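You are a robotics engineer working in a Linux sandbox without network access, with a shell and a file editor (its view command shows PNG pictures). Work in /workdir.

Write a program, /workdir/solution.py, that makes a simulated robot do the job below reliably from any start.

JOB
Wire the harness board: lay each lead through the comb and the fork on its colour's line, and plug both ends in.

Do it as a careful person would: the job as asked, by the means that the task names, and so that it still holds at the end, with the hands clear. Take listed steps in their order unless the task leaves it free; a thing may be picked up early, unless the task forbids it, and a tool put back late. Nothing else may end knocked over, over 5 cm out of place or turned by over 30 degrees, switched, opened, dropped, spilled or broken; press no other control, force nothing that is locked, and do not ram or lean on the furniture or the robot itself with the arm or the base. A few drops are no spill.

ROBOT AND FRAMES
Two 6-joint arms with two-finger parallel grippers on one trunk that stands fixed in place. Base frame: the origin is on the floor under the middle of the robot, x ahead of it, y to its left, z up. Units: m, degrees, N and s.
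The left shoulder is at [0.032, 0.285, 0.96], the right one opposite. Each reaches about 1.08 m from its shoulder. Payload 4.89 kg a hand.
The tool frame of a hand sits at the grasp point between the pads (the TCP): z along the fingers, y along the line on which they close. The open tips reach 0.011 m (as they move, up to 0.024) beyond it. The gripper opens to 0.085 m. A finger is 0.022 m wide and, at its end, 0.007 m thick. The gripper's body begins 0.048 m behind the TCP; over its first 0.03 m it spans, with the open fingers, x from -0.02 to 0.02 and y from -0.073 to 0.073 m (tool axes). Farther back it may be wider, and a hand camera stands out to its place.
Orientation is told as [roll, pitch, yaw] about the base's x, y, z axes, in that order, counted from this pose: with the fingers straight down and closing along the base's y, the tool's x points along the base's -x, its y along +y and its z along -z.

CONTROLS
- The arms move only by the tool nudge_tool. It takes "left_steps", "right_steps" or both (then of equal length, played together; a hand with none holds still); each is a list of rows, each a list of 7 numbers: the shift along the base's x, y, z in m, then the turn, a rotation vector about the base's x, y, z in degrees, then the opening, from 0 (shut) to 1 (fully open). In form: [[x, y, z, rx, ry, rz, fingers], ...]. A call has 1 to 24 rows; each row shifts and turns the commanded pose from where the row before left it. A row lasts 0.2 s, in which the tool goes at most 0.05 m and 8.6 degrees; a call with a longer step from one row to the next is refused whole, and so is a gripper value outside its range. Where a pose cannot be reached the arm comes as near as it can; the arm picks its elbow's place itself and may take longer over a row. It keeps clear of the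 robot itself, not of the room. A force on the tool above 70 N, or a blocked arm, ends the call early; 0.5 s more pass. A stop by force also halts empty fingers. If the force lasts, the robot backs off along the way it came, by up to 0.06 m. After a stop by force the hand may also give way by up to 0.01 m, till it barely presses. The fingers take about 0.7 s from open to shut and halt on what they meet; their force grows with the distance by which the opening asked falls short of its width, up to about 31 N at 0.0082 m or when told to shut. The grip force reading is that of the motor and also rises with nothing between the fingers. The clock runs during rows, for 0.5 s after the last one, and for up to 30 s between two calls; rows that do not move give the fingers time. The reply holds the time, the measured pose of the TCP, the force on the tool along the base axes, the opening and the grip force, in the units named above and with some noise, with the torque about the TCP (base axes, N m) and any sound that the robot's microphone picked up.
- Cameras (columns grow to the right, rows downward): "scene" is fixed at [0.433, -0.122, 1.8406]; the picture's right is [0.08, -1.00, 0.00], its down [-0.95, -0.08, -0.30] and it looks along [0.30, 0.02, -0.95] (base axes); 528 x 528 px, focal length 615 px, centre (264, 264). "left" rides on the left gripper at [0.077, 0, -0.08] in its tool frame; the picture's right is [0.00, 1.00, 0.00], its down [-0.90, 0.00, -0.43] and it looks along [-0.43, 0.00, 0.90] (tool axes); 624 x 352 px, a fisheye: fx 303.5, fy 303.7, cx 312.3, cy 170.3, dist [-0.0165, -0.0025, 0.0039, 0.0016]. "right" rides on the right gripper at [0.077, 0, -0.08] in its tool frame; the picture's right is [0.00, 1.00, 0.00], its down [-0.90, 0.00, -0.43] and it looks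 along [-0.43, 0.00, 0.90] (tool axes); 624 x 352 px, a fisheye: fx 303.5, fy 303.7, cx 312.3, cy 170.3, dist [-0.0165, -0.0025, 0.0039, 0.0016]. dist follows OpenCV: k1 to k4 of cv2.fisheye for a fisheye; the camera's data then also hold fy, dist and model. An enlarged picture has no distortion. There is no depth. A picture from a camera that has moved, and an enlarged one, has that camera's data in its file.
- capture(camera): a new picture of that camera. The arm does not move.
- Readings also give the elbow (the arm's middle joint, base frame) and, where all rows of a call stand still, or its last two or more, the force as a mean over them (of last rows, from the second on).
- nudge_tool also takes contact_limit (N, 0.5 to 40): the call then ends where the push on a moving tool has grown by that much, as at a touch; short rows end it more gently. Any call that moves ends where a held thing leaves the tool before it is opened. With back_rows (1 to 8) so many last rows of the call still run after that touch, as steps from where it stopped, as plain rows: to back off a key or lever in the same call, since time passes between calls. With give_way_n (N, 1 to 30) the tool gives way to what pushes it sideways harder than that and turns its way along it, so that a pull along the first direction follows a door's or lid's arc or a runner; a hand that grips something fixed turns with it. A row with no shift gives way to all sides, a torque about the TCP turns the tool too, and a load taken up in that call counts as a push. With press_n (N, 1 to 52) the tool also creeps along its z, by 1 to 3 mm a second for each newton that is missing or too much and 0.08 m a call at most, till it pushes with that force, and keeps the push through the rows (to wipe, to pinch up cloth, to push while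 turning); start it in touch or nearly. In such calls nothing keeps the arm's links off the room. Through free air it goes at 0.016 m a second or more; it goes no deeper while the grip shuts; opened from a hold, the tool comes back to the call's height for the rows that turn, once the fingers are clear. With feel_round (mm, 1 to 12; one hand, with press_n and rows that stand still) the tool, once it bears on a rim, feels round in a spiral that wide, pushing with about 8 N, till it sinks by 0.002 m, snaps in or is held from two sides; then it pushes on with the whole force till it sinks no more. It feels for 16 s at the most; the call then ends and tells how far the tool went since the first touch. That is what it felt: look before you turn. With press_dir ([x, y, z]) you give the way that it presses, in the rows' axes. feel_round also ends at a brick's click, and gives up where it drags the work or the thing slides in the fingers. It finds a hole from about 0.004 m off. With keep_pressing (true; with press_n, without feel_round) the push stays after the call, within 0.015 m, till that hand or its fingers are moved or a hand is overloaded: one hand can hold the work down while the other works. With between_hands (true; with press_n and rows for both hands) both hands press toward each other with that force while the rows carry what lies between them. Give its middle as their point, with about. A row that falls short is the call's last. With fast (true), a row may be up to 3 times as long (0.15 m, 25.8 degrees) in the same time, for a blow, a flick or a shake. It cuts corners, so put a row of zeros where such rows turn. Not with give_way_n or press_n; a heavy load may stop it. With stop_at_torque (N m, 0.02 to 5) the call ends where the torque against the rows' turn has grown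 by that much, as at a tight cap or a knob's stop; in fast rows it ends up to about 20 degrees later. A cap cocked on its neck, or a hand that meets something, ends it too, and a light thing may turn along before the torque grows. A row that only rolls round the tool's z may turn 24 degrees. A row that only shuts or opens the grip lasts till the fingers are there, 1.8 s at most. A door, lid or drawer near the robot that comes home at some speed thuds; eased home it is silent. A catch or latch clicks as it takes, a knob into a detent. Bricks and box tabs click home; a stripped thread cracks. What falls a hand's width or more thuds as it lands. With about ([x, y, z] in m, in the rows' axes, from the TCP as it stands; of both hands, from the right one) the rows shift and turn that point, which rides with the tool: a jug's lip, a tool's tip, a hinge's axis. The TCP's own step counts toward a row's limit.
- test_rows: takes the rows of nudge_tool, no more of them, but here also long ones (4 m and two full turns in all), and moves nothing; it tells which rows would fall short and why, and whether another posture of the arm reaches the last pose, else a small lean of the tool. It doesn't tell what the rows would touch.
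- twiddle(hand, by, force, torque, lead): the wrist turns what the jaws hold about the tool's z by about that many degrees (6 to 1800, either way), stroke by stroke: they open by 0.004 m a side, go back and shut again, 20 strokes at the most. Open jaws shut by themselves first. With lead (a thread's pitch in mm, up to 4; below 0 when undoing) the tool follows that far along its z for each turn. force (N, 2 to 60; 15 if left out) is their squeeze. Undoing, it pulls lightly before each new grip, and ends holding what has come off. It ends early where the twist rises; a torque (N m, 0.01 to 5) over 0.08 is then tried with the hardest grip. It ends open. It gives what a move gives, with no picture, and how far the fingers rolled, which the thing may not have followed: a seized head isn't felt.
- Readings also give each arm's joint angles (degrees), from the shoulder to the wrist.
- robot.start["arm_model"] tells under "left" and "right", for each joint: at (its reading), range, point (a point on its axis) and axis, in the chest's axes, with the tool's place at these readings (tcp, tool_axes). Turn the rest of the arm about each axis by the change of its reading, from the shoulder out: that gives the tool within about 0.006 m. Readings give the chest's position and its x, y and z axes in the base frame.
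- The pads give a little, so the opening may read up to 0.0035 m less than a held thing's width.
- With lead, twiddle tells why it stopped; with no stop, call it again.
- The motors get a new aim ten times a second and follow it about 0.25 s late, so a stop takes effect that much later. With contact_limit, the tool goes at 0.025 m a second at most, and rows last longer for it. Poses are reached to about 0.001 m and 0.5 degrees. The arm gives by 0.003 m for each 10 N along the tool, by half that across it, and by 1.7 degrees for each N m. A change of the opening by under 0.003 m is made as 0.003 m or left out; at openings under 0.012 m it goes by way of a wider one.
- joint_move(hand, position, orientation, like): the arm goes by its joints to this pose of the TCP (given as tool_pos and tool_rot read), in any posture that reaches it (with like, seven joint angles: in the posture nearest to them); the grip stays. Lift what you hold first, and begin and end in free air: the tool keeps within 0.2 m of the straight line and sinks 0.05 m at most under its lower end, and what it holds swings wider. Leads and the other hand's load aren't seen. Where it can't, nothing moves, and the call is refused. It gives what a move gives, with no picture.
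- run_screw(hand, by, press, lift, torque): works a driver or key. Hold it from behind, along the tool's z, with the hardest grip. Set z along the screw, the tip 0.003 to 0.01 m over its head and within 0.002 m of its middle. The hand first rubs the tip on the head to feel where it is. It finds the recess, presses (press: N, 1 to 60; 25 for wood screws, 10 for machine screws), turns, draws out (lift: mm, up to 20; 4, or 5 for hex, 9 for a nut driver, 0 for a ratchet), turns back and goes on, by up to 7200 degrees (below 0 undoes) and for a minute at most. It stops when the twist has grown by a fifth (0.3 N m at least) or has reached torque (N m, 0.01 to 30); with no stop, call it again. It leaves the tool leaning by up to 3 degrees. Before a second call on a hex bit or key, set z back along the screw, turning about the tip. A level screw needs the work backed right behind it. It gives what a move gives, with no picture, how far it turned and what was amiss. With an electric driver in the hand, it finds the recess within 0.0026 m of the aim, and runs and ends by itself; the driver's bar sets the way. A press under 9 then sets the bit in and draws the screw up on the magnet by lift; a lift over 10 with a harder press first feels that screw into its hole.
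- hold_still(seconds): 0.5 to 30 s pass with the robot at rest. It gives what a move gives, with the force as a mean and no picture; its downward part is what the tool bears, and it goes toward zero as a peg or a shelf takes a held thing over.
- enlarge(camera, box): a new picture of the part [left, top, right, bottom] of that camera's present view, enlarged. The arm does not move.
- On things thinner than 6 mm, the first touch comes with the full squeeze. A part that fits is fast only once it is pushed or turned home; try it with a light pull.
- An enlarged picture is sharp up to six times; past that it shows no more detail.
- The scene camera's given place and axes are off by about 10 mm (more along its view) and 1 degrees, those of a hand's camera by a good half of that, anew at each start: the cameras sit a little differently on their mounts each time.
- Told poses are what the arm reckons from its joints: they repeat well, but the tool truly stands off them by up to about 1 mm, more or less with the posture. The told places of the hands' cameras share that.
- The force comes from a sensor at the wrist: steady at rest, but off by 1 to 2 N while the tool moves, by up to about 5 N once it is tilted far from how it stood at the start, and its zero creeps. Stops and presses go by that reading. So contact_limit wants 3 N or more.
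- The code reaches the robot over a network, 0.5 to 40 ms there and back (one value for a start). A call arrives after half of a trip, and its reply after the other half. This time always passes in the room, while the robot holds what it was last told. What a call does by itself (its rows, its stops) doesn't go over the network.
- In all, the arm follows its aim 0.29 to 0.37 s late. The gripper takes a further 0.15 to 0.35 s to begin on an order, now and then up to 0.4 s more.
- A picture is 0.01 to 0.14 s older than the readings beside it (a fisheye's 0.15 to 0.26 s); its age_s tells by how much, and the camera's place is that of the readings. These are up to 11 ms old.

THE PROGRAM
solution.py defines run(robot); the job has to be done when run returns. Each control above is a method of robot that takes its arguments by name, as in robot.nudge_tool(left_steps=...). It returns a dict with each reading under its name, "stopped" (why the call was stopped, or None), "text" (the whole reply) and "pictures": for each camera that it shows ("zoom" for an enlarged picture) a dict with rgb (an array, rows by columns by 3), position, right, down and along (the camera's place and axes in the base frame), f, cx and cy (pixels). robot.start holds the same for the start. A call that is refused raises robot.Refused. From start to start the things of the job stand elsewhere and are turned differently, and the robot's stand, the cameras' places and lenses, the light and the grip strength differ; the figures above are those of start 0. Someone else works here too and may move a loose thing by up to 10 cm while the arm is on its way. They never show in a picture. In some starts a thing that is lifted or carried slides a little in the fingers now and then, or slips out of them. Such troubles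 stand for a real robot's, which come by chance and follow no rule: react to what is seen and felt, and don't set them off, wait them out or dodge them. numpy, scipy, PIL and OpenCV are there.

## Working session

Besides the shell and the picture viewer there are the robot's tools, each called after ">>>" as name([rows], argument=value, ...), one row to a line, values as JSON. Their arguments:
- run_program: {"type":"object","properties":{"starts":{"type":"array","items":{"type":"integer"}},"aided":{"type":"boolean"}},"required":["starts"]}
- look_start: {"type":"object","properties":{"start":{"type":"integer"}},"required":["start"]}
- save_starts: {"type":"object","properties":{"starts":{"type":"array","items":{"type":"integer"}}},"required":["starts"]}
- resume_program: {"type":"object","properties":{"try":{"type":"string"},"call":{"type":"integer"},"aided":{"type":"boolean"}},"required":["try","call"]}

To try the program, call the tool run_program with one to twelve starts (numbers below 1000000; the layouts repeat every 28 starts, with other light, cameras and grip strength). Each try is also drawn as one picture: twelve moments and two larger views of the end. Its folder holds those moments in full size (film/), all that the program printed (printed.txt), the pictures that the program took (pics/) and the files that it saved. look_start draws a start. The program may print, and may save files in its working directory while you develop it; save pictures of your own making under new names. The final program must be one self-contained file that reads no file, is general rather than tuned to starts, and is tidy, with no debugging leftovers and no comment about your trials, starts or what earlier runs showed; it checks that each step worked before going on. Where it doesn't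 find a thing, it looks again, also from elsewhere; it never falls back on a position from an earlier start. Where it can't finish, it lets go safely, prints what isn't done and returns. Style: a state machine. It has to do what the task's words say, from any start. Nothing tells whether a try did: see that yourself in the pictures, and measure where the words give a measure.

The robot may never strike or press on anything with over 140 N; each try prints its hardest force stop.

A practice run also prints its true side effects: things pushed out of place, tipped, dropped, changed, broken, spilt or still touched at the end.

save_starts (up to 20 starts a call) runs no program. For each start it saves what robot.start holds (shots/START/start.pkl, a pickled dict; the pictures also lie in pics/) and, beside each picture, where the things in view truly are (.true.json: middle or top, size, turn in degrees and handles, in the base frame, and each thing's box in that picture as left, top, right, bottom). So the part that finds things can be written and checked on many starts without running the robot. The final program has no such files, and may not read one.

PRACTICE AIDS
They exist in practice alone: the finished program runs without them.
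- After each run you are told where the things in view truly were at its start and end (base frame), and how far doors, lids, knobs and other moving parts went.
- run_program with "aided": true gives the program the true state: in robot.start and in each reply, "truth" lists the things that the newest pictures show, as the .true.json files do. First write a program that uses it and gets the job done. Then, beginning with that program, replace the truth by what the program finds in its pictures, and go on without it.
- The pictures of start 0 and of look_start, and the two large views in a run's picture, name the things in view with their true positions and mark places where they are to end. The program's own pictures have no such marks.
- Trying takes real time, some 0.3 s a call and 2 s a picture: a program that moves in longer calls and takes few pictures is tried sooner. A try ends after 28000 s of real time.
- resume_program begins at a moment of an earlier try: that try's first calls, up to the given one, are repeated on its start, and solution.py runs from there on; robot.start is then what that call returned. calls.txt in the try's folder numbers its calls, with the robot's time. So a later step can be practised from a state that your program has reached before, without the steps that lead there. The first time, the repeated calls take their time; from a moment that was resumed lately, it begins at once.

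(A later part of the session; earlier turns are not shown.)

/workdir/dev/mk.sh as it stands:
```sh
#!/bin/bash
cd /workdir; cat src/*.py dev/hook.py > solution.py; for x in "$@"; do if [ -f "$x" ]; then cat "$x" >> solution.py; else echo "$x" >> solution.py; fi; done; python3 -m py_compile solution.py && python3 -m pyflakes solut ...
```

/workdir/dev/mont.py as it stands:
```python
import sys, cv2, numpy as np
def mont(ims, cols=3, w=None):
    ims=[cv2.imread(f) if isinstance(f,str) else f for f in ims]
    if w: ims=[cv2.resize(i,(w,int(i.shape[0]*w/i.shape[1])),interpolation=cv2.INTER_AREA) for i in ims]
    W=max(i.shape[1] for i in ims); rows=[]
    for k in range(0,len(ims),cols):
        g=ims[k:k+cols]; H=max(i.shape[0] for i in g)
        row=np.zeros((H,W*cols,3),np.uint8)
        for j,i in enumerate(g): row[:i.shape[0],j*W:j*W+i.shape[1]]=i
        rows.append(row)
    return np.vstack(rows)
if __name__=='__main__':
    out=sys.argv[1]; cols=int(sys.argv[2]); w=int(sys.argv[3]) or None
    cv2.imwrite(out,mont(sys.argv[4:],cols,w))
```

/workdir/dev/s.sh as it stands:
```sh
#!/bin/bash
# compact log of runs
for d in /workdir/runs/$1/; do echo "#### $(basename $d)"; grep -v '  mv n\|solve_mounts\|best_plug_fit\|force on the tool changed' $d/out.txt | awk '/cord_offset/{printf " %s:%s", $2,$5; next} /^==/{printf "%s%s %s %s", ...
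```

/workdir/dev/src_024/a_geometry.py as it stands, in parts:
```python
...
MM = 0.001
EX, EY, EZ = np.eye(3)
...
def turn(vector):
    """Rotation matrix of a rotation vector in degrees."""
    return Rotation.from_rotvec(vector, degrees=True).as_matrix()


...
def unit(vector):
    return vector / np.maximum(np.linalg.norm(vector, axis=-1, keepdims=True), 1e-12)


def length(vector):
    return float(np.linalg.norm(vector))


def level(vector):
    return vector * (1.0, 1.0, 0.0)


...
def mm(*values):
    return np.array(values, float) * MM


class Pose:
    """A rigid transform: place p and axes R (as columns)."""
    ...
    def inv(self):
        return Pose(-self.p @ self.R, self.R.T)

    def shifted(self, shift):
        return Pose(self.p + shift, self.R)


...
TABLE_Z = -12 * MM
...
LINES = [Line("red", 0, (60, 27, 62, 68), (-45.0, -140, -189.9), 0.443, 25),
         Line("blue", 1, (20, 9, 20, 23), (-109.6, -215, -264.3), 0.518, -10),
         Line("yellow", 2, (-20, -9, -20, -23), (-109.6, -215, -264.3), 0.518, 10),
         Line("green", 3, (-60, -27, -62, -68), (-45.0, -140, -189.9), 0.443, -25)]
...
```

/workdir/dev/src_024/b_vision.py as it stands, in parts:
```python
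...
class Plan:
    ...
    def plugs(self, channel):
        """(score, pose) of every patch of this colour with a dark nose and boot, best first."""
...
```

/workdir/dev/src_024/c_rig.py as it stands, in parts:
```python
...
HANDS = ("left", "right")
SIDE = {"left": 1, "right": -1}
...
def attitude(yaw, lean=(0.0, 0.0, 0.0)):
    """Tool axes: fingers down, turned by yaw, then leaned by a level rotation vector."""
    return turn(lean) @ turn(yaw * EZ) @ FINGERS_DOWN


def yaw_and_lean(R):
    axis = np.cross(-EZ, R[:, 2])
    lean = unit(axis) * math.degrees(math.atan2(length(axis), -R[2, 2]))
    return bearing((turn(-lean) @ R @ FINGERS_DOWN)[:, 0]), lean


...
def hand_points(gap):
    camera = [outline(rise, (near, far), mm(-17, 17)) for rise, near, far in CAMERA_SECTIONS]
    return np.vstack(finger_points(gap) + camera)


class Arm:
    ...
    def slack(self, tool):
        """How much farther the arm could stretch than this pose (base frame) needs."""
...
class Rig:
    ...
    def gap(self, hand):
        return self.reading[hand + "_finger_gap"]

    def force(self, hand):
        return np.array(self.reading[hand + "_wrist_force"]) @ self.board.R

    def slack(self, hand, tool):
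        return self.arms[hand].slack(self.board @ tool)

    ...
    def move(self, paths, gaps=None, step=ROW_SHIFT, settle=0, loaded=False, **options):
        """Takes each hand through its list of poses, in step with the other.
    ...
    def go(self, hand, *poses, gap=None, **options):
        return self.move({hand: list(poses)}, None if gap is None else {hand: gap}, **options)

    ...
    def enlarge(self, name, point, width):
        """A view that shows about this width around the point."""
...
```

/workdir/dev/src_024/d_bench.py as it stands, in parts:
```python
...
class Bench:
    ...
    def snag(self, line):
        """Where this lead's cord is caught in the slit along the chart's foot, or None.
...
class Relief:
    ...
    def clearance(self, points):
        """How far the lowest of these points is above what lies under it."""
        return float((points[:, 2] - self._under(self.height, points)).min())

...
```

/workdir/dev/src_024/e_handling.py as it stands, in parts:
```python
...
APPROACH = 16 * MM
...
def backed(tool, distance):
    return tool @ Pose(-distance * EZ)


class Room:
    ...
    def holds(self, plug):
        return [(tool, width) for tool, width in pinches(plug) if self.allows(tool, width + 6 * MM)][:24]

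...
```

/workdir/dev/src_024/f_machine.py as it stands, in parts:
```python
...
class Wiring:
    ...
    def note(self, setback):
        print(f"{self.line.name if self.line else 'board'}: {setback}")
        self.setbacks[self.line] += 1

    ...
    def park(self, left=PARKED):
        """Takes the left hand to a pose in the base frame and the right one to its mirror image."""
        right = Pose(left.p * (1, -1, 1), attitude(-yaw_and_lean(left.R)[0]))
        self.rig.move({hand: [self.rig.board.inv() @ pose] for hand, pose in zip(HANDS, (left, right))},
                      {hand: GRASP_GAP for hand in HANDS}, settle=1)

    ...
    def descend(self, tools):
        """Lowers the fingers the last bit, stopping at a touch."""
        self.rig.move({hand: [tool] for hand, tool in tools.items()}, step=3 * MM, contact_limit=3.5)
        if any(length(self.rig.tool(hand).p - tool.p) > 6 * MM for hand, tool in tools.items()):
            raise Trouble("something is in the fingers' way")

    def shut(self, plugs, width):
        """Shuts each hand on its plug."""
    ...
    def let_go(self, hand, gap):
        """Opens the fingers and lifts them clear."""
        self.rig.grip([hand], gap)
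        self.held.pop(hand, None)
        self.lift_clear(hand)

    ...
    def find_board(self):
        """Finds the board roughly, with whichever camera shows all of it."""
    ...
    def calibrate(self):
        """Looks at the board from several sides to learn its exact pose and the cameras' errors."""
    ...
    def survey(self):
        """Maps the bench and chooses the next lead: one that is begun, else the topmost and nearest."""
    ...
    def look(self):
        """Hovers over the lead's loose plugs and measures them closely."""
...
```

>>> run_program(starts=[20,21,23,24,25,26,27,9,12])

```text
start 20: the program ran to its end; ended at 355 s after 289 calls; force stops 0; side effects: none; picture: runs/024_start20/film.png
truly, at the start (base frame, m): sensor lead middle [0.943, 0.1, 0.743]; lead plug middle [0.943, 0.344, 0.747], turned 0.0 degrees; lead plug middle [0.943, -0.145, 0.747], turned 180.0 degrees; sensor lead middle [0.987, 0.166, 0.743]; lead plug middle [0.982, 0.448, 0.747], turned 1.0 degrees; lead plug middle [0.991, -0.116, 0.747], turned -179.0 degrees; sensor lead middle [0.894, 0.159, 0.743]; lead plug middle [0.882, 0.44, 0.747], turned 2.0 degrees; lead plug middle [0.906, -0.123, 0.747], turned -178.0 degrees; sensor lead middle [0.647, 0.046, 0.743]; lead plug middle [0.667, 0.289, 0.747], turned -5.0 degrees; lead plug middle [0.628, -0.198, 0.747], turned 175.0 degrees
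truly, at the end (base frame, m): sensor lead middle [0.831, 0.12, 0.759]; lead plug middle [0.838, 0.342, 0.772], turned 0.0 degrees; lead plug middle [0.846, -0.077, 0.772], turned 179.0 degrees; sensor lead middle [0.785, 0.077, 0.76]; lead plug middle [0.798, 0.342, 0.772], turned 0.0 degrees; lead plug middle [0.801, -0.152, 0.772], turned -179.0 degrees; sensor lead middle [0.769, 0.076, 0.758]; lead plug middle [0.758, 0.342, 0.772], turned 0.0 degrees; lead plug middle [0.755, -0.152, 0.772], turned 180.0 degrees; sensor lead middle [0.72, 0.12, 0.759]; lead plug middle [0.718, 0.342, 0.772], turned 0.0 degrees; lead plug middle [0.71, -0.077, 0.772], turned -179.0 degrees
All four leads are wired.

start 21: the program ran to its end; ended at 395 s after 318 calls; force stops 0; side effects: none; picture: runs/024_start21/film.png
truly, at the start (base frame, m): sensor lead middle [0.956, -0.11, 0.743]; lead plug middle [1.033, 0.116, 0.747], turned -35.0 degrees; lead plug middle [0.954, -0.35, 0.747], turned -171.0 degrees; sensor lead middle [0.912, 0.066, 0.744]; lead plug middle [0.878, 0.344, 0.747], turned -1.0 degrees; lead plug middle [0.99, -0.202, 0.747], turned -155.0 degrees; sensor lead middle [0.894, 0.035, 0.744]; lead plug middle [0.917, 0.316, 0.747], turned -3.0 degrees; lead plug middle [0.891, -0.245, 0.747], turned 178.0 degrees; sensor lead middle [0.642, -0.052, 0.743]; lead plug middle [0.652, 0.192, 0.747], turned -3.0 degrees; lead plug middle [0.631, -0.296, 0.747], turned 177.0 degrees
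truly, at the end (base frame, m): sensor lead middle [0.829, 0.02, 0.761]; lead plug middle [0.838, 0.242, 0.772], turned 0.0 degrees; lead plug middle [0.846, -0.177, 0.772], turned -180.0 degrees; sensor lead middle [0.794, -0.02, 0.76]; lead plug middle [0.798, 0.242, 0.772], turned 0.0 degrees; lead plug middle [0.801, -0.252, 0.772], turned -180.0 degrees; sensor lead middle [0.767, -0.024, 0.758]; lead plug middle [0.758, 0.242, 0.772], turned 0.0 degrees; lead plug middle [0.755, -0.252, 0.772], turned 180.0 degrees; sensor lead middle [0.717, 0.018, 0.759]; lead plug middle [0.718, 0.242, 0.772], turned 0.0 degrees; lead plug middle [0.71, -0.177, 0.772], turned -180.0 degrees
green: a plug has slipped out of the fingers
blue: a plug has slipped out of the fingers
All four leads are wired.

start 23: the program ran to its end; ended at 322 s after 252 calls; force stops 0; side effects: none; picture: runs/024_start23/film.png
truly, at the start (base frame, m): sensor lead middle [0.957, -0.103, 0.743]; lead plug middle [0.948, 0.141, 0.747], turned 2.0 degrees; lead plug middle [0.965, -0.348, 0.747], turned -178.0 degrees; sensor lead middle [0.972, 0.008, 0.743]; lead plug middle [0.966, 0.29, 0.747], turned 1.0 degrees; lead plug middle [0.976, -0.274, 0.747], turned -179.0 degrees; sensor lead middle [0.911, -0.073, 0.743]; lead plug middle [0.911, 0.209, 0.747], turned 0.0 degrees; lead plug middle [0.911, -0.355, 0.747], turned 180.0 degrees; sensor lead middle [0.633, 0.026, 0.743]; lead plug middle [0.631, 0.271, 0.747], turned 0.0 degrees; lead plug middle [0.633, -0.218, 0.747], turned -180.0 degrees
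truly, at the end (base frame, m): sensor lead middle [0.831, 0.02, 0.759]; lead plug middle [0.838, 0.242, 0.772], turned -1.0 degrees; lead plug middle [0.846, -0.177, 0.772], turned 180.0 degrees; sensor lead middle [0.786, -0.023, 0.76]; lead plug middle [0.798, 0.242, 0.771], turned 0.0 degrees; lead plug middle [0.801, -0.252, 0.771], turned -180.0 degrees; sensor lead middle [0.769, -0.023, 0.758]; lead plug middle [0.758, 0.242, 0.771], turned 0.0 degrees; lead plug middle [0.755, -0.252, 0.771], turned 179.0 degrees; sensor lead middle [0.72, 0.019, 0.759]; lead plug middle [0.718, 0.242, 0.771], turned 1.0 degrees; lead plug middle [0.71, -0.177, 0.772], turned 180.0 degrees
All four leads are wired.

start 24: the program ran to its end; ended at 444 s after 355 calls; force stops 0; side effects: none; picture: runs/024_start24/film.png
truly, at the start (base frame, m): sensor lead middle [0.993, -0.05, 0.743]; lead plug middle [0.993, 0.194, 0.747], turned 0.0 degrees; lead plug middle [0.993, -0.294, 0.747], turned 180.0 degrees; sensor lead middle [1.06, -0.082, 0.743]; lead plug middle [1.075, 0.199, 0.747], turned -3.0 degrees; lead plug middle [1.044, -0.364, 0.747], turned 177.0 degrees; sensor lead middle [0.958, -0.124, 0.743]; lead plug middle [0.955, 0.158, 0.747], turned 0.0 degrees; lead plug middle [0.96, -0.406, 0.747], turned -180.0 degrees; sensor lead middle [0.705, -0.049, 0.743]; lead plug middle [0.707, 0.195, 0.747], turned -1.0 degrees; lead plug middle [0.702, -0.294, 0.747], turned 179.0 degrees
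truly, at the end (base frame, m): sensor lead middle [0.881, -0.03, 0.758]; lead plug middle [0.887, 0.191, 0.771], turned -1.0 degrees; lead plug middle [0.896, -0.227, 0.772], turned 179.0 degrees; sensor lead middle [0.836, -0.073, 0.76]; lead plug middle [0.848, 0.192, 0.772], turned 0.0 degrees; lead plug middle [0.851, -0.302, 0.772], turned 180.0 degrees; sensor lead middle [0.819, -0.073, 0.758]; lead plug middle [0.808, 0.192, 0.772], turned 0.0 degrees; lead plug middle [0.805, -0.302, 0.772], turned 179.0 degrees; sensor lead middle [0.77, -0.03, 0.759]; lead plug middle [0.768, 0.192, 0.772], turned 0.0 degrees; lead plug middle [0.76, -0.227, 0.772], turned -180.0 degrees
blue: something is in the fingers' way
blue: something is in the fingers' way
blue: something is in the fingers' way
All four leads are wired.

start 25: the program ran to its end; ended at 417 s after 319 calls; force stops 0; side effects: none; picture: runs/024_start25/film.png
truly, at the start (base frame, m): sensor lead middle [0.959, -0.159, 0.745]; lead plug middle [0.942, 0.082, 0.747], turned -10.0 degrees; lead plug middle [0.996, -0.4, 0.747], turned -179.0 degrees; sensor lead middle [0.99, -0.113, 0.745]; lead plug middle [1.034, 0.158, 0.747], turned 2.0 degrees; lead plug middle [0.929, -0.382, 0.747], turned 179.0 degrees; sensor lead middle [0.972, -0.045, 0.743]; lead plug middle [0.99, 0.236, 0.747], turned -3.0 degrees; lead plug middle [0.966, -0.325, 0.747], turned -179.0 degrees; sensor lead middle [0.716, 0.054, 0.743]; lead plug middle [0.715, 0.298, 0.747], turned 0.0 degrees; lead plug middle [0.717, -0.191, 0.747], turned -180.0 degrees
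truly, at the end (base frame, m): sensor lead middle [0.88, -0.03, 0.762]; lead plug middle [0.888, 0.192, 0.772], turned 0.0 degrees; lead plug middle [0.896, -0.227, 0.772], turned 180.0 degrees; sensor lead middle [0.844, -0.071, 0.758]; lead plug middle [0.848, 0.192, 0.772], turned 0.0 degrees; lead plug middle [0.851, -0.302, 0.772], turned -180.0 degrees; sensor lead middle [0.814, -0.07, 0.76]; lead plug middle [0.808, 0.192, 0.772], turned 0.0 degrees; lead plug middle [0.805, -0.302, 0.772], turned 180.0 degrees; sensor lead middle [0.77, -0.03, 0.759]; lead plug middle [0.768, 0.192, 0.772], turned 0.0 degrees; lead plug middle [0.76, -0.227, 0.772], turned 180.0 degrees
All four leads are wired.

start 26: the program ran to its end; ended at 352 s after 280 calls; force stops 0; side effects: none; picture: runs/024_start26/film.png
truly, at the start (base frame, m): sensor lead middle [0.98, 0.158, 0.744]; lead plug middle [1.033, 0.396, 0.747], turned -10.0 degrees; lead plug middle [0.931, -0.081, 0.747], turned 169.0 degrees; sensor lead middle [1.026, 0.149, 0.743]; lead plug middle [0.962, 0.421, 0.747], turned 6.0 degrees; lead plug middle [1.081, -0.127, 0.747], turned -168.0 degrees; sensor lead middle [0.911, 0.054, 0.743]; lead plug middle [0.915, 0.336, 0.747], turned -1.0 degrees; lead plug middle [0.905, -0.228, 0.747], turned 179.0 degrees; sensor lead middle [0.652, 0.009, 0.743]; lead plug middle [0.637, 0.253, 0.747], turned 3.0 degrees; lead plug middle [0.665, -0.235, 0.747], turned -177.0 degrees
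truly, at the end (base frame, m): sensor lead middle [0.831, 0.12, 0.759]; lead plug middle [0.838, 0.342, 0.772], turned 0.0 degrees; lead plug middle [0.846, -0.077, 0.772], turned 179.0 degrees; sensor lead middle [0.785, 0.077, 0.76]; lead plug middle [0.798, 0.342, 0.772], turned 0.0 degrees; lead plug middle [0.801, -0.152, 0.772], turned 180.0 degrees; sensor lead middle [0.769, 0.076, 0.758]; lead plug middle [0.758, 0.342, 0.772], turned 0.0 degrees; lead plug middle [0.755, -0.152, 0.772], turned 179.0 degrees; sensor lead middle [0.72, 0.119, 0.759]; lead plug middle [0.718, 0.342, 0.772], turned 0.0 degrees; lead plug middle [0.71, -0.077, 0.772], turned 180.0 degrees
All four leads are wired.

start 27: the program ran to its end; ended at 337 s after 262 calls; force stops 0; side effects: none; picture: runs/024_start27/film.png
truly, at the start (base frame, m): sensor lead middle [0.943, 0.0, 0.743]; lead plug middle [0.943, 0.244, 0.747], turned 0.0 degrees; lead plug middle [0.943, -0.245, 0.747], turned 180.0 degrees; sensor lead middle [0.997, 0.067, 0.743]; lead plug middle [0.991, 0.349, 0.747], turned 1.0 degrees; lead plug middle [1.002, -0.215, 0.747], turned -179.0 degrees; sensor lead middle [0.908, -0.061, 0.743]; lead plug middle [0.886, 0.22, 0.747], turned 4.0 degrees; lead plug middle [0.928, -0.342, 0.747], turned -176.0 degrees; sensor lead middle [0.653, 0.095, 0.743]; lead plug middle [0.674, 0.338, 0.747], turned -5.0 degrees; lead plug middle [0.632, -0.149, 0.747], turned 175.0 degrees
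truly, at the end (base frame, m): sensor lead middle [0.831, 0.02, 0.759]; lead plug middle [0.838, 0.242, 0.772], turned 0.0 degrees; lead plug middle [0.846, -0.177, 0.772], turned 180.0 degrees; sensor lead middle [0.785, -0.023, 0.76]; lead plug middle [0.798, 0.242, 0.772], turned 0.0 degrees; lead plug middle [0.801, -0.252, 0.772], turned 180.0 degrees; sensor lead middle [0.769, -0.024, 0.758]; lead plug middle [0.758, 0.242, 0.772], turned 0.0 degrees; lead plug middle [0.755, -0.252, 0.772], turned 180.0 degrees; sensor lead middle [0.72, 0.019, 0.759]; lead plug middle [0.718, 0.242, 0.772], turned 1.0 degrees; lead plug middle [0.71, -0.177, 0.772], turned 180.0 degrees
All four leads are wired.

start 9: the program ran to its end; ended at 368 s after 324 calls; force stops 0; side effects: none; picture: runs/024_start9/film.png
truly, at the start (base frame, m): sensor lead middle [0.993, -0.05, 0.743]; lead plug middle [0.993, 0.194, 0.747], turned 0.0 degrees; lead plug middle [0.993, -0.294, 0.747], turned 180.0 degrees; sensor lead middle [1.064, -0.123, 0.743]; lead plug middle [1.083, 0.158, 0.747], turned -4.0 degrees; lead plug middle [1.043, -0.405, 0.747], turned 176.0 degrees; sensor lead middle [0.957, -0.102, 0.743]; lead plug middle [0.939, 0.18, 0.747], turned 3.0 degrees; lead plug middle [0.974, -0.383, 0.747], turned -177.0 degrees; sensor lead middle [0.678, -0.066, 0.743]; lead plug middle [0.675, 0.179, 0.747], turned 1.0 degrees; lead plug middle [0.68, -0.31, 0.747], turned -179.0 degrees
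truly, at the end (base frame, m): sensor lead middle [0.882, -0.03, 0.76]; lead plug middle [0.888, 0.192, 0.772], turned 0.0 degrees; lead plug middle [0.896, -0.227, 0.772], turned 179.0 degrees; sensor lead middle [0.836, -0.073, 0.759]; lead plug middle [0.848, 0.192, 0.772], turned 0.0 degrees; lead plug middle [0.851, -0.302, 0.772], turned -180.0 degrees; sensor lead middle [0.948, -0.103, 0.745]; lead plug middle [0.907, 0.175, 0.759], turned 14.0 degrees; lead plug middle [0.974, -0.384, 0.747], turned -177.0 degrees; sensor lead middle [0.77, -0.03, 0.759]; lead plug middle [0.768, 0.192, 0.772], turned 0.0 degrees; lead plug middle [0.76, -0.227, 0.772], turned -180.0 degrees; parts bin middle [1.2, -0.62, 0.79], turned -88.0 degrees; wiring chart middle [1.21, -0.111, 0.873], turned -93.0 degrees; harness clip middle [1.26, -0.618, 0.752], turned -82.0 degrees
yellow: a plug has slipped out of the fingers
yellow: a plug lies where it cannot be taken
yellow: a plug lies where it cannot be taken
yellow: a plug lies where it cannot be taken
yellow: a plug lies where it cannot be taken
yellow: a plug does not stay where it is put

start 12: the program ran to its end; ended at 379 s after 306 calls; force stops 0; side effects: none; picture: runs/024_start12/film.png
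truly, at the start (base frame, m): sensor lead middle [0.943, -0.05, 0.743]; lead plug middle [0.943, 0.194, 0.747], turned 0.0 degrees; lead plug middle [0.943, -0.295, 0.747], turned 180.0 degrees; sensor lead middle [0.979, -0.05, 0.743]; lead plug middle [0.979, 0.232, 0.747], turned 0.0 degrees; lead plug middle [0.979, -0.332, 0.747], turned 180.0 degrees; sensor lead middle [0.896, -0.085, 0.743]; lead plug middle [0.909, 0.196, 0.747], turned -3.0 degrees; lead plug middle [0.882, -0.367, 0.747], turned 177.0 degrees; sensor lead middle [0.65, 0.064, 0.743]; lead plug middle [0.635, 0.308, 0.747], turned 3.0 degrees; lead plug middle [0.665, -0.18, 0.747], turned -177.0 degrees
truly, at the end (base frame, m): sensor lead middle [0.831, -0.03, 0.759]; lead plug middle [0.838, 0.192, 0.772], turned 0.0 degrees; lead plug middle [0.846, -0.227, 0.772], turned 179.0 degrees; sensor lead middle [0.786, -0.073, 0.76]; lead plug middle [0.798, 0.192, 0.772], turned 0.0 degrees; lead plug middle [0.801, -0.302, 0.772], turned 180.0 degrees; sensor lead middle [0.769, -0.074, 0.758]; lead plug middle [0.758, 0.192, 0.772], turned 0.0 degrees; lead plug middle [0.755, -0.302, 0.772], turned -180.0 degrees; sensor lead middle [0.72, -0.03, 0.759]; lead plug middle [0.718, 0.192, 0.772], turned 1.0 degrees; lead plug middle [0.71, -0.227, 0.772], turned 180.0 degrees
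All four leads are wired.
```

```bash
cd /workdir; bash dev/s.sh '024_start9'; bash dev/s.sh '024_start24'; bash dev/s.sh 024_start21; grep -n 'bench' runs/024_start9/out.txt
```

```text
#### 024_start9
 | n0 t0 find_board | n2 t2 calibrate
n14 t16 survey | n24 t20 look green | n27 t25 grasp | n31 t32 carry | n35 t40 plug_junction | n42 t50 lay_comb n45:-3.3 n47:-2.4 | n47 t55 lay_fork n49:2.7 n51:-4.3 n53:1.4 | n53 t60 lay_slack n57:2.3 n59:1.7 n57:1.8 n59:2.1 n57:2.9 n59:2.4 n57:3.4 n59:3.7 | n59 t70 plug_holder
n66 t79 survey | n76 t83 look yellow | n79 t88 relocate
     n83 stopped in row 5 (left hand): the held thing left the tool; the commanded pose is now the  | None

!! yellow: a plug has slipped out of the fingers
 | n83 t96 recover
n89 t102 survey | n99 t106 look red | n102 t112 relocate | n109 t126 look red | n112 t130 relocate | n119 t143 look red
n122 t147 survey | n132 t150 look red | n135 t156 grasp | n139 t163 carry | n143 t170 plug_junction | n150 t180 lay_comb n153:14.2 n155:2.8 n157:0.5 | n157 t186 lay_fork n159:-6.8 n161:5.3 n163:-3.8 | n163 t192 lay_slack n167:-1.3 n169:-2.2 n167:-2.0 n169:-1.9 n167:1.4 n169:1.0 n167:-1.5 n169:-1.8 | n169 t201 plug_holder
n176 t211 survey | n186 t214 look blue | n189 t220 relocate | n196 t235 look blue | n199 t239 relocate | n206 t252 look blue | n209 t255 grasp | n213 t263 carry | n217 t271 plug_junction | n224 t280 lay_comb n227:4.6 n229:1.2 n231:1.5 | n231 t287 lay_fork n233:-2.9 n235:-2.8 | n235 t291 lay_slack n238:-5.4 n240:-3.3 n238:1.4 n240:-3.2 n238:-2.4 n240:-2.8 n238:-1.7 n240:-1.9 | n240 t300 plug_holder
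n247 t309 survey | n257 t313 look yellow | n260 t318 relocate
!! yellow: a plug lies where it cannot be taken
 | n260 t318 recover
n263 t321 survey | n273 t325 look yellow | n276 t330 relocate
!! yellow: a plug lies where it cannot be taken
 | n276 t330 recover
n279 t334 survey | n289 t338 look yellow | n292 t343 relocate
!! yellow: a plug lies where it cannot be taken
 | n292 t343 recover
n295 t346 survey | n305 t350 look yellow | n308 t356 relocate
!! yellow: a plug lies where it cannot be taken
 | n308 t356 recover
n311 t359 survey | n321 t363 look yellow | n324 t368 relocate
!! yellow: a plug does not stay where it is put
 | n324 t368 recover
ABORT

#### 024_start24
 | n0 t0 find_board | n2 t2 calibrate
n14 t16 survey | n24 t20 look green | n27 t26 grasp | n31 t34 carry | n35 t42 plug_junction | n42 t51 lay_comb n45:-3.6 n47:-2.5 | n47 t56 lay_fork n49:4.4 n51:-4.5 n53:1.0 | n53 t62 lay_slack n57:2.0 n59:1.6 n57:1.7 n59:1.8 n57:3.3 n59:3.3 n57:3.3 n59:3.3 | n59 t72 plug_holder
n66 t82 survey | n76 t86 look yellow | n79 t92 relocate | n86 t105 look yellow | n89 t109 grasp | n93 t116 carry | n97 t125 plug_junction | n104 t135 lay_comb n107:-0.3 n109:-0.5 | n109 t140 lay_fork n111:-4.1 n113:-0.5 | n113 t144 lay_slack n116:1.1 n118:1.0 n116:1.1 n118:1.0 n116:0.9 n118:0.6 n116:-0.1 n118:0.1 | n118 t153 plug_holder
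n126 t164 survey | n136 t168 look red | n139 t174 relocate | n146 t187 look red | n149 t191 relocate | n156 t204 look red | n159 t208 grasp | n163 t216 carry | n167 t224 plug_junction | n174 t233 lay_comb n177:13.7 n179:1.8 n181:2.0 | n181 t240 lay_fork n183:-7.1 n185:5.0 n187:-4.0 | n187 t246 lay_slack n191:-0.9 n193:-0.8 n191:-0.7 n193:-0.8 n191:-4.4 n193:-4.2 n191:-4.2 n193:-3.9 | n193 t256 plug_holder
n201 t268 survey | n211 t272 look blue | n214 t278 relocate | n221 t293 look blue | n224 t297 relocate | n231 t310 look blue | n234 t314 grasp
!! blue: something is in the fingers' way
 | n236 t318 recover
n242 t323 survey | n252 t327 look blue | n255 t333 grasp
!! blue: something is in the fingers' way
 | n257 t336 recover
n263 t342 survey | n273 t346 look blue | n276 t351 grasp
!! blue: something is in the fingers' way
 | n278 t354 recover
n284 t360 survey | n294 t364 look blue | n297 t370 grasp | n301 t377 carry | n305 t385 plug_junction | n312 t395 lay_comb n315:3.9 n317:2.1 | n317 t400 lay_fork n319:-4.0 n321:0.5 n323:-1.5 | n323 t406 lay_slack n326:-3.9 n328:-4.1 n326:-6.0 n328:-4.1 n326:-1.2 n328:-1.3 n326:-1.0 n328:-1.0 | n328 t415 plug_holder
n336 t426 survey | n346 t430 inspect n348:-4.2 n350:-3.3 n348:-4.0 n350:-3.9 n348:-3.7 n350:-4.6 n348:-4.7 n350:-4.2 n348:2.3 n350:3.0 n348:2.7 n350:3.0 n348:1.5 n350:1.2 n348:0.8 n350:0.8 n348:2.0 n350:2.8 n348:2.4 n350:2.8 n348:-0.9 n350:2.2 n348:None n350:-5.5 n348:-4.1 n350:-3.5 n348:-3.7 n350:-3.7 n348:-2.9 n350:-0.9 n348:-5.7 n350:-4.5 n348:-0.9 n352:2.8 n350:2.2 n352:2.8 n348:-0.9 n354:2.5 n350:2.2 n354:2.5 n350:2.6 n354:2.6
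!! All four leads are wired.

end n355 t444 cpu 24

#### 024_start21
 | n0 t0 find_board | n2 t2 calibrate
n14 t16 survey | n24 t20 look green | n27 t25 grasp | n31 t32 carry
     n35 stopped in row 13 (left hand): the held thing left the tool; the commanded pose is now the | None

!! green: a plug has slipped out of the fingers
 | n35 t41 recover
n42 t52 survey | n52 t55 look green | n55 t60 grasp | n59 t68 carry | n63 t76 plug_junction | n70 t85 lay_comb n73:-5.4 n75:0.3 n77:-3.1 | n77 t92 lay_fork n79:-2.4 n81:-4.0 | n81 t96 lay_slack n85:-4.1 n87:-3.9 n85:-4.0 n87:-3.9 n85:2.4 n87:0.9 n85:2.6 n87:2.8 | n87 t106 plug_holder
n94 t116 survey | n104 t119 look yellow | n107 t124 relocate | n114 t138 look yellow
n116 t142 survey | n126 t146 look yellow | n129 t151 grasp | n133 t159 carry | n137 t167 plug_junction | n144 t177 lay_comb n147:-0.7 n149:-0.6 | n149 t182 lay_fork n151:-4.3 n153:-1.4 | n153 t186 lay_slack n156:-4.6 n158:-3.7 n156:-4.2 n158:-4.0 n156:0.6 n158:1.4 n156:2.3 n158:1.6 | n158 t195 plug_holder
n165 t205 survey | n175 t208 look blue | n178 t214 relocate
     n182 stopped in row 9 (right hand): the held thing left the tool; the commanded pose is now the | None

!! blue: a plug has slipped out of the fingers
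 | n182 t224 recover
n188 t230 survey | n198 t234 look blue | n201 t240 grasp | n205 t247 carry | n209 t256 plug_junction | n216 t265 lay_comb n219:6.0 n221:1.2 n223:1.1 | n223 t272 lay_fork n225:-2.6 n227:-3.6 | n227 t276 lay_slack n230:1.5 n232:1.3 n230:1.4 n232:1.3 n230:3.1 n232:2.9 n230:3.2 n232:3.1 | n232 t285 plug_holder
n239 t295 survey | n249 t299 look red | n252 t304 relocate | n259 t319 look red | n262 t322 grasp | n266 t330 carry | n270 t339 plug_junction | n277 t349 lay_comb n280:12.5 n282:1.4 n284:2.2 | n284 t355 lay_fork n286:-7.3 n288:3.4 n290:-4.7 | n290 t362 lay_slack n294:-2.5 n296:-1.7 n294:-1.9 n296:-1.9 n294:-8.6 n296:-5.1 n294:1.8 n296:0.6 | n296 t371 plug_holder
n303 t382 survey | n313 t386 inspect n315:-3.7 n317:-3.1 n315:-0.5 n317:-3.4 n315:-4.9 n317:-4.7 n315:-4.8 n317:-4.7 n315:-2.7 n317:-3.4 n315:-3.2 n317:-3.0 n315:1.8 n317:1.6 n315:1.1 n317:0.9 n315:-3.5 n317:-3.6 n315:-3.8 n317:-3.5 n315:-1.1 n317:-0.6 n315:-1.7 n317:-1.9 n315:2.2 n317:2.7 n315:2.4 n317:2.6 n315:2.4 n317:2.4 n315:2.4 n317:2.4
!! All four leads are wired.

end n318 t395 cpu 24

14:   bench {'red': ([[165, 245, 90], [165, -245, -90]], np.float64(0.0)), 'blue': ([[255, 208, 87], [215, -355, -93]], np.float64(0.0)), 'yellow': ([[111, 230, 93], [146, -334, -84]], np.float64(0.0)), 'green': ([[-153, 230, 90], [-148, -260, -90]], np.float64(0.0))}
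74:   bench {'red': ([[165, 245, 90], [165, -245, -90]], np.float64(0.0)), 'blue': ([[255, 208, 87], [215, -355, -93]], np.float64(0.0)), 'yellow': ([[111, 230, 93], [146, -334, -87]], np.float64(0.0))}
95:   bench {'red': ([[165, 245, 90], [165, -245, -90]], np.float64(0.0)), 'blue': ([[255, 208, 87], [215, -355, -93]], np.float64(0.0)), 'yellow': ([[79, 206, 105], [147, -350, -84]], np.float64(0.0))}
130:   bench {'red': ([[30, 218, 108], [93, -260, -99]], np.float64(0.0)), 'blue': ([[255, 208, 87], [215, -355, -93]], np.float64(0.6)), 'yellow': ([[79, 207, 105], [147, -350, -84]], np.float64(0.6))}
192:   bench {'blue': ([[255, 208, 87], [215, -355, -93]], np.float64(0.0)), 'yellow': ([[80, 224, 102], [146, -335, -87]], np.float64(0.0))}
279:   bench {'yellow': ([[80, 224, 102], [146, -335, -87]], 0.0)}
292:   bench {'yellow': ([[80, 224, 102], [146, -335, -87]], 0.0)}
305:   bench {'yellow': ([[80, 224, 102], [146, -334, -87]], 0.0)}
318:   bench {'yellow': ([[80, 224, 102], [146, -334, -87]], 0.0)}
331:   bench {'yellow': ([[80, 224, 102], [146, -334, -87]], 0.0)}
```

View /workdir/runs/024_start9/film.png

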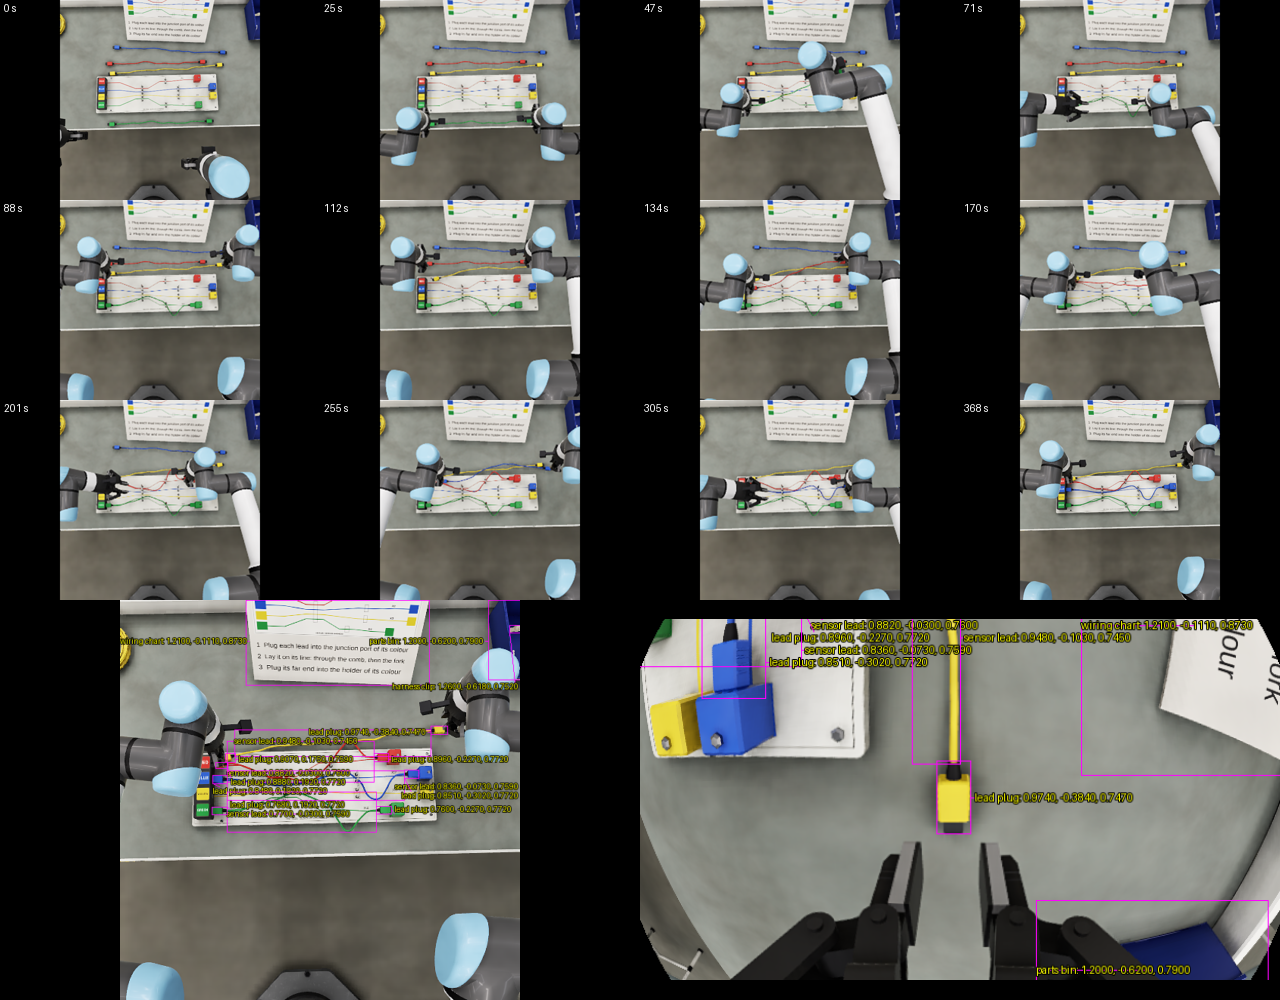

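```bash
cd /workdir; cat dev/lib.py; cat dev/t8.py; ls runs | tr '\n' ' '; cat dev/b.py; cat dev/v.py
```

```text
import glob
for _f in sorted(glob.glob('/workdir/src/*.py')): exec(compile(open(_f).read(),_f,'exec'))
import sys, pickle, json
sys.path.insert(0,'/workdir/dev')
from mont import mont
np.set_printoptions(precision=2,suppress=True,linewidth=200)
import sys; sys.path.insert(0,'/workdir/dev')
from lib import *
st=pickle.load(open('/workdir/shots/3/start.pkl','rb'))
for h in HANDS:
    a=Arm(st['arm_model'][h],np.array(st['chest position'])); print(h,a.shoulder,a.tool,a.offset,a.wrist_link,a.span)
def best(h,tip):
    a=Arm(st['arm_model'][h],np.array(st['chest position'])); out=[]
    o=unit(level(tip-a.shoulder))
    for lean in (0,20,35,45,55,65,75,85):
        b=[]
        for d in range(-40,41,10):
            R=attitude(0,lean*np.cross(turn(d*EZ)@o,EZ)); b.append((round(1e3*a.slack(backed(Pose(tip,R),FINGERTIP))),d))
        out.append((lean,)+max(b))
    return out
for name,h,tip in (('3 near corner','right',(1.075,.167,.78)),('5 near corner','left',(1.02,-.24,.78)),('3 far edge','right',(1.10,-.235,.80)),('5 far edge','left',(1.13,.15,.80)),('3 top','right',(1.19,-.22,1.01)),('5 top','right',(1.125,-.25,1.01))):
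    print(name,best(h,np.array(tip)))
003_start0 004_start0 005_start0 006_start0 007_start0 008_start0 009_start13 009_start15 009_start2 009_start3 009_start5 009_start9 010_start13 011_start13 012_start13 013_start13 014_start13 015_start0 016_start0 016_start3 016_start5 017_start0 017_start10 017_start13 017_start22 017_start3 017_start5 018_start1 018_start10 018_start13 018_start2 018_start3 018_start4 018_start5 018_start6 018_start7 018_start8 019_start3 019_start5 020_start3 020_start5 021_start1 021_start11 021_start12 021_start14 021_start15 021_start16 021_start17 021_start18 021_start19 021_start9 022_start1 022_start11 022_start14 022_start15 022_start16 022_start17 023_start1 023_start11 023_start14 023_start15 023_start16 023_start17 024_start12 024_start20 024_start21 024_start23 024_start24 024_start25 024_start26 024_start27 024_start9 """b.py RUNDIR COLS WIDTH n n n (n = survey call number) -> plans"""
import sys; sys.path.insert(0,'/workdir/dev')
from lib import *
d='/workdir/runs/'+sys.argv[1]; ims=[]
for n in map(int,sys.argv[4:]):
    vs=[]
    for k in range(n+2,n+11):
        try: name,(pic,cam,f),tools=pickle.load(open(f'{d}/log/v{k:03d}.pkl','rb'))
        except Exception: break
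        vs.append(View(pic,Pose.of(cam),f))
    plan=Plan(vs,mm(-200,-520),mm(330,520),.007)
    for v in vs: v.hidden=lambda v=v: np.zeros(v.rgb.shape[:2],np.uint8)
    plan=Plan(vs,mm(-200,-520),mm(330,520),.007)
    im=plan.rgb[::-1,::-1,::-1].copy(); cv2.putText(im,str(n),(4,40),0,1.4,(255,0,255),3); ims.append(im)
cv2.imwrite('/workdir/view/a.png',mont(ims,int(sys.argv[2]),int(sys.argv[3]) or None))
"""v.py RUNDIR COLS WIDTH n n n  -> view/a.png"""
import sys,pickle,cv2,glob
sys.path.insert(0,'/workdir/dev')
from mont import mont
d='/workdir/runs/'+sys.argv[1]; ims=[]
for n in sys.argv[4:]:
    name,(pic,cam,fing),tools=pickle.load(open(d+'/log/v%03d.pkl'%int(n),'rb'))
    im=pic['rgb'][...,::-1].copy(); cv2.putText(im,n,(4,40),0,1.4,(255,0,255),3); ims.append(im)
cv2.imwrite('/workdir/view/a.png',mont(ims,int(sys.argv[2]),int(sys.argv[3]) or None))
```

```bash
cd /workdir; cat > dev/x8.py <<'E'
def presses(w,hand):
    right,left=w.bench.card_foot
    along=unit(left-right); back=np.cross(along,EZ)
    normal=turn(-26*along*np.sign(np.cross(along,-back)[2])*-1)@-back
    normal=-back*math.cos(math.radians(26))+EZ*math.sin(math.radians(26))
    relief=w.bench.relief(None,[]); rig=w.rig
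    out=[]
    far=left if hand=='left' else right
    for s in mm(40,80,120,160):
        foot=far-SIDE[hand]*s*along; foot[2]=TABLE_Z
        for h in mm(45,):
            contact=foot+h*EZ+back*(h*math.tan(math.radians(26))+2*MM)
            outward=unit(level(contact-rig.board.inv()(rig.arms[hand].shoulder)))
            for lean in range(0,71,5):
                for yaw in range(-135,136,15):
                    R=attitude(yaw,lean*np.cross(outward,EZ))
                    pts=hand_points(0.0)@R.T
                    i=np.argmin(pts@normal)
                    if hand_points(0.0)[i,2]<20*MM: continue
                    tool=Pose(contact-pts[i],R)
                    P=pts+tool.p; front=(P-foot)@back<-3*MM
                    if relief.clearance(P[front]-25*MM*EZ)<0: continue
                    out.append((rig.slack(hand,tool),lean,yaw,s,tool))
    return out
def MAIN(w):
    w.find_board(); w.calibrate()
    w.survey(); rig=w.rig
    note('foot',np.array(w.bench.card_foot)*1e3)
    ls=[l for l in LINES if w.bench.snag(l)]
    w.line=ls[0]; w.loose=dict(zip(HANDS,w.bench.plugs[w.line])); note(w.bench.snag(w.line))
    corner,outward,inside=w.bench.snag(w.line)
    hand=min(w.loose,key=lambda hand: length(w.loose[hand].p-corner)); other=HANDS[hand=='left']
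    w.look(); w.park()
    ps=presses(w,other)
    for p in sorted(ps,key=lambda p:-p[0])[:5]: note('press',p[0]*1e3,p[1:4])
    good=[p for p in ps if p[0]>8*MM]
    p=min(good,key=lambda p:(p[1],abs(p[2]))) if good else max(ps,key=lambda p:p[0])
    note('chosen',p[0]*1e3,p[1:4]); tool=p[4]
    w.move({other:[backed(tool,0.08).shifted(40*MM*EZ),tool.shifted(25*MM*EZ)]},{other:0.0},settle=2)
    f0=rig.force(other); note('idle',f0)
    rig.go(other,tool.shifted(-20*MM*EZ),step=3*MM,contact_limit=12)
    note('touch',rig.force(other)-f0,(rig.tool(other).p-tool.p)*1e3)
    rig.go(other,rig.tool(other),settle=4,press_n=15,press_dir=[0,0,-1],keep_pressing=True)
    note('pressed',rig.force(other)-f0,(rig.tool(other).p-tool.p)*1e3,rig.reading['text'][:300])
    rig.enlarge('scene',corner-0.15*outward,0.7)
    plug,room=w.loose[hand],w.room(hand)
    tool,width=room.holds(plug)[0]
    note('hold',width,yaw_and_lean(tool.R))
    w.move({hand:[backed(tool,APPROACH).shifted(40*MM*EZ),backed(tool,APPROACH)]},{hand:width+6*MM})
    w.descend({hand:backed(tool,-2*MM)})
    w.shut({hand:plug},width)
    t=rig.tool(hand).shifted(5*MM*EZ); rig.go(hand,t,settle=2); g0=rig.force(hand)
    for i in range(1,19):
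        st=rig.go(hand,t.shifted(i*10*MM*outward),step=4*MM,settle=2,loaded=True,contact_limit=15)
        note('pull',i,rig.force(hand)-g0,'other',rig.force(other)-f0,rig.tool(other).p*1e3,st,rig.gap(hand))
        if i%3==0 or st: rig.enlarge('scene',corner-0.15*outward,0.7)
        if st: break
    w.let_go(hand,width+8*MM); rig.go(other,rig.tool(other).shifted(40*MM*EZ))
    w.survey()
    note('foot',np.array(w.bench.card_foot)*1e3,[w.bench.snag(l) for l in LINES])
E
bash dev/mk.sh dev/x8.py
```

```text
(no output)
```

>>> run_program(starts=[3,5])

```text
start 3: the program ran to its end; ended at 89 s after 73 calls; force stops 0; side effects: none; picture: runs/025_start3/film.png
truly, at the start (base frame, m): sensor lead middle [1.022, 0.003, 0.745]; lead plug middle [1.082, 0.236, 0.747], turned -10.0 degrees; lead plug middle [0.979, -0.231, 0.747], turned -176.0 degrees; sensor lead middle [1.013, -0.065, 0.743]; lead plug middle [1.008, 0.214, 0.747], turned -7.0 degrees; lead plug middle [1.016, -0.342, 0.747], turned 162.0 degrees; sensor lead middle [0.963, -0.082, 0.743]; lead plug middle [0.953, 0.2, 0.747], turned 2.0 degrees; lead plug middle [0.973, -0.364, 0.747], turned -178.0 degrees; sensor lead middle [0.719, -0.122, 0.743]; lead plug middle [0.724, 0.123, 0.747], turned -1.0 degrees; lead plug middle [0.713, -0.366, 0.747], turned 179.0 degrees
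truly, at the end (base frame, m): sensor lead middle [1.028, 0.184, 0.745]; lead plug middle [1.077, 0.414, 0.747], turned -2.0 degrees; lead plug middle [0.981, -0.05, 0.747], turned 175.0 degrees; sensor lead middle [1.014, -0.066, 0.743]; lead plug middle [1.008, 0.214, 0.747], turned -8.0 degrees; lead plug middle [1.017, -0.344, 0.747], turned 163.0 degrees; sensor lead middle [0.963, -0.082, 0.743]; lead plug middle [0.953, 0.2, 0.747], turned 2.0 degrees; lead plug middle [0.973, -0.364, 0.747], turned -178.0 degrees; sensor lead middle [0.719, -0.122, 0.743]; lead plug middle [0.724, 0.123, 0.747], turned -1.0 degrees; lead plug middle [0.713, -0.366, 0.747], turned 179.0 degrees

start 5: the program ran to its end; ended at 81 s after 65 calls; force stops 0; side effects: none; picture: runs/025_start5/film.png
truly, at the start (base frame, m): sensor lead middle [0.943, -0.073, 0.743]; lead plug middle [0.942, 0.171, 0.747], turned 0.0 degrees; lead plug middle [0.944, -0.318, 0.747], turned -180.0 degrees; sensor lead middle [1.002, -0.056, 0.745]; lead plug middle [0.98, 0.225, 0.747], turned 5.0 degrees; lead plug middle [1.028, -0.335, 0.748], turned 178.0 degrees; sensor lead middle [0.898, 0.051, 0.743]; lead plug middle [0.878, 0.333, 0.747], turned 4.0 degrees; lead plug middle [0.918, -0.23, 0.747], turned -176.0 degrees; sensor lead middle [0.652, 0.053, 0.743]; lead plug middle [0.653, 0.298, 0.747], turned 0.0 degrees; lead plug middle [0.651, -0.191, 0.747], turned 180.0 degrees
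truly, at the end (base frame, m): sensor lead middle [0.943, -0.073, 0.743]; lead plug middle [0.942, 0.171, 0.747], turned 0.0 degrees; lead plug middle [0.944, -0.318, 0.747], turned -180.0 degrees; sensor lead middle [1.002, -0.18, 0.744]; lead plug middle [0.987, 0.098, 0.747], turned 2.0 degrees; lead plug middle [1.0, -0.453, 0.747], turned 167.0 degrees; sensor lead middle [0.898, 0.051, 0.743]; lead plug middle [0.878, 0.333, 0.747], turned 4.0 degrees; lead plug middle [0.918, -0.23, 0.747], turned -176.0 degrees; sensor lead middle [0.652, 0.053, 0.743]; lead plug middle [0.653, 0.298, 0.747], turned 0.0 degrees; lead plug middle [0.651, -0.191, 0.747], turned 180.0 degrees
```

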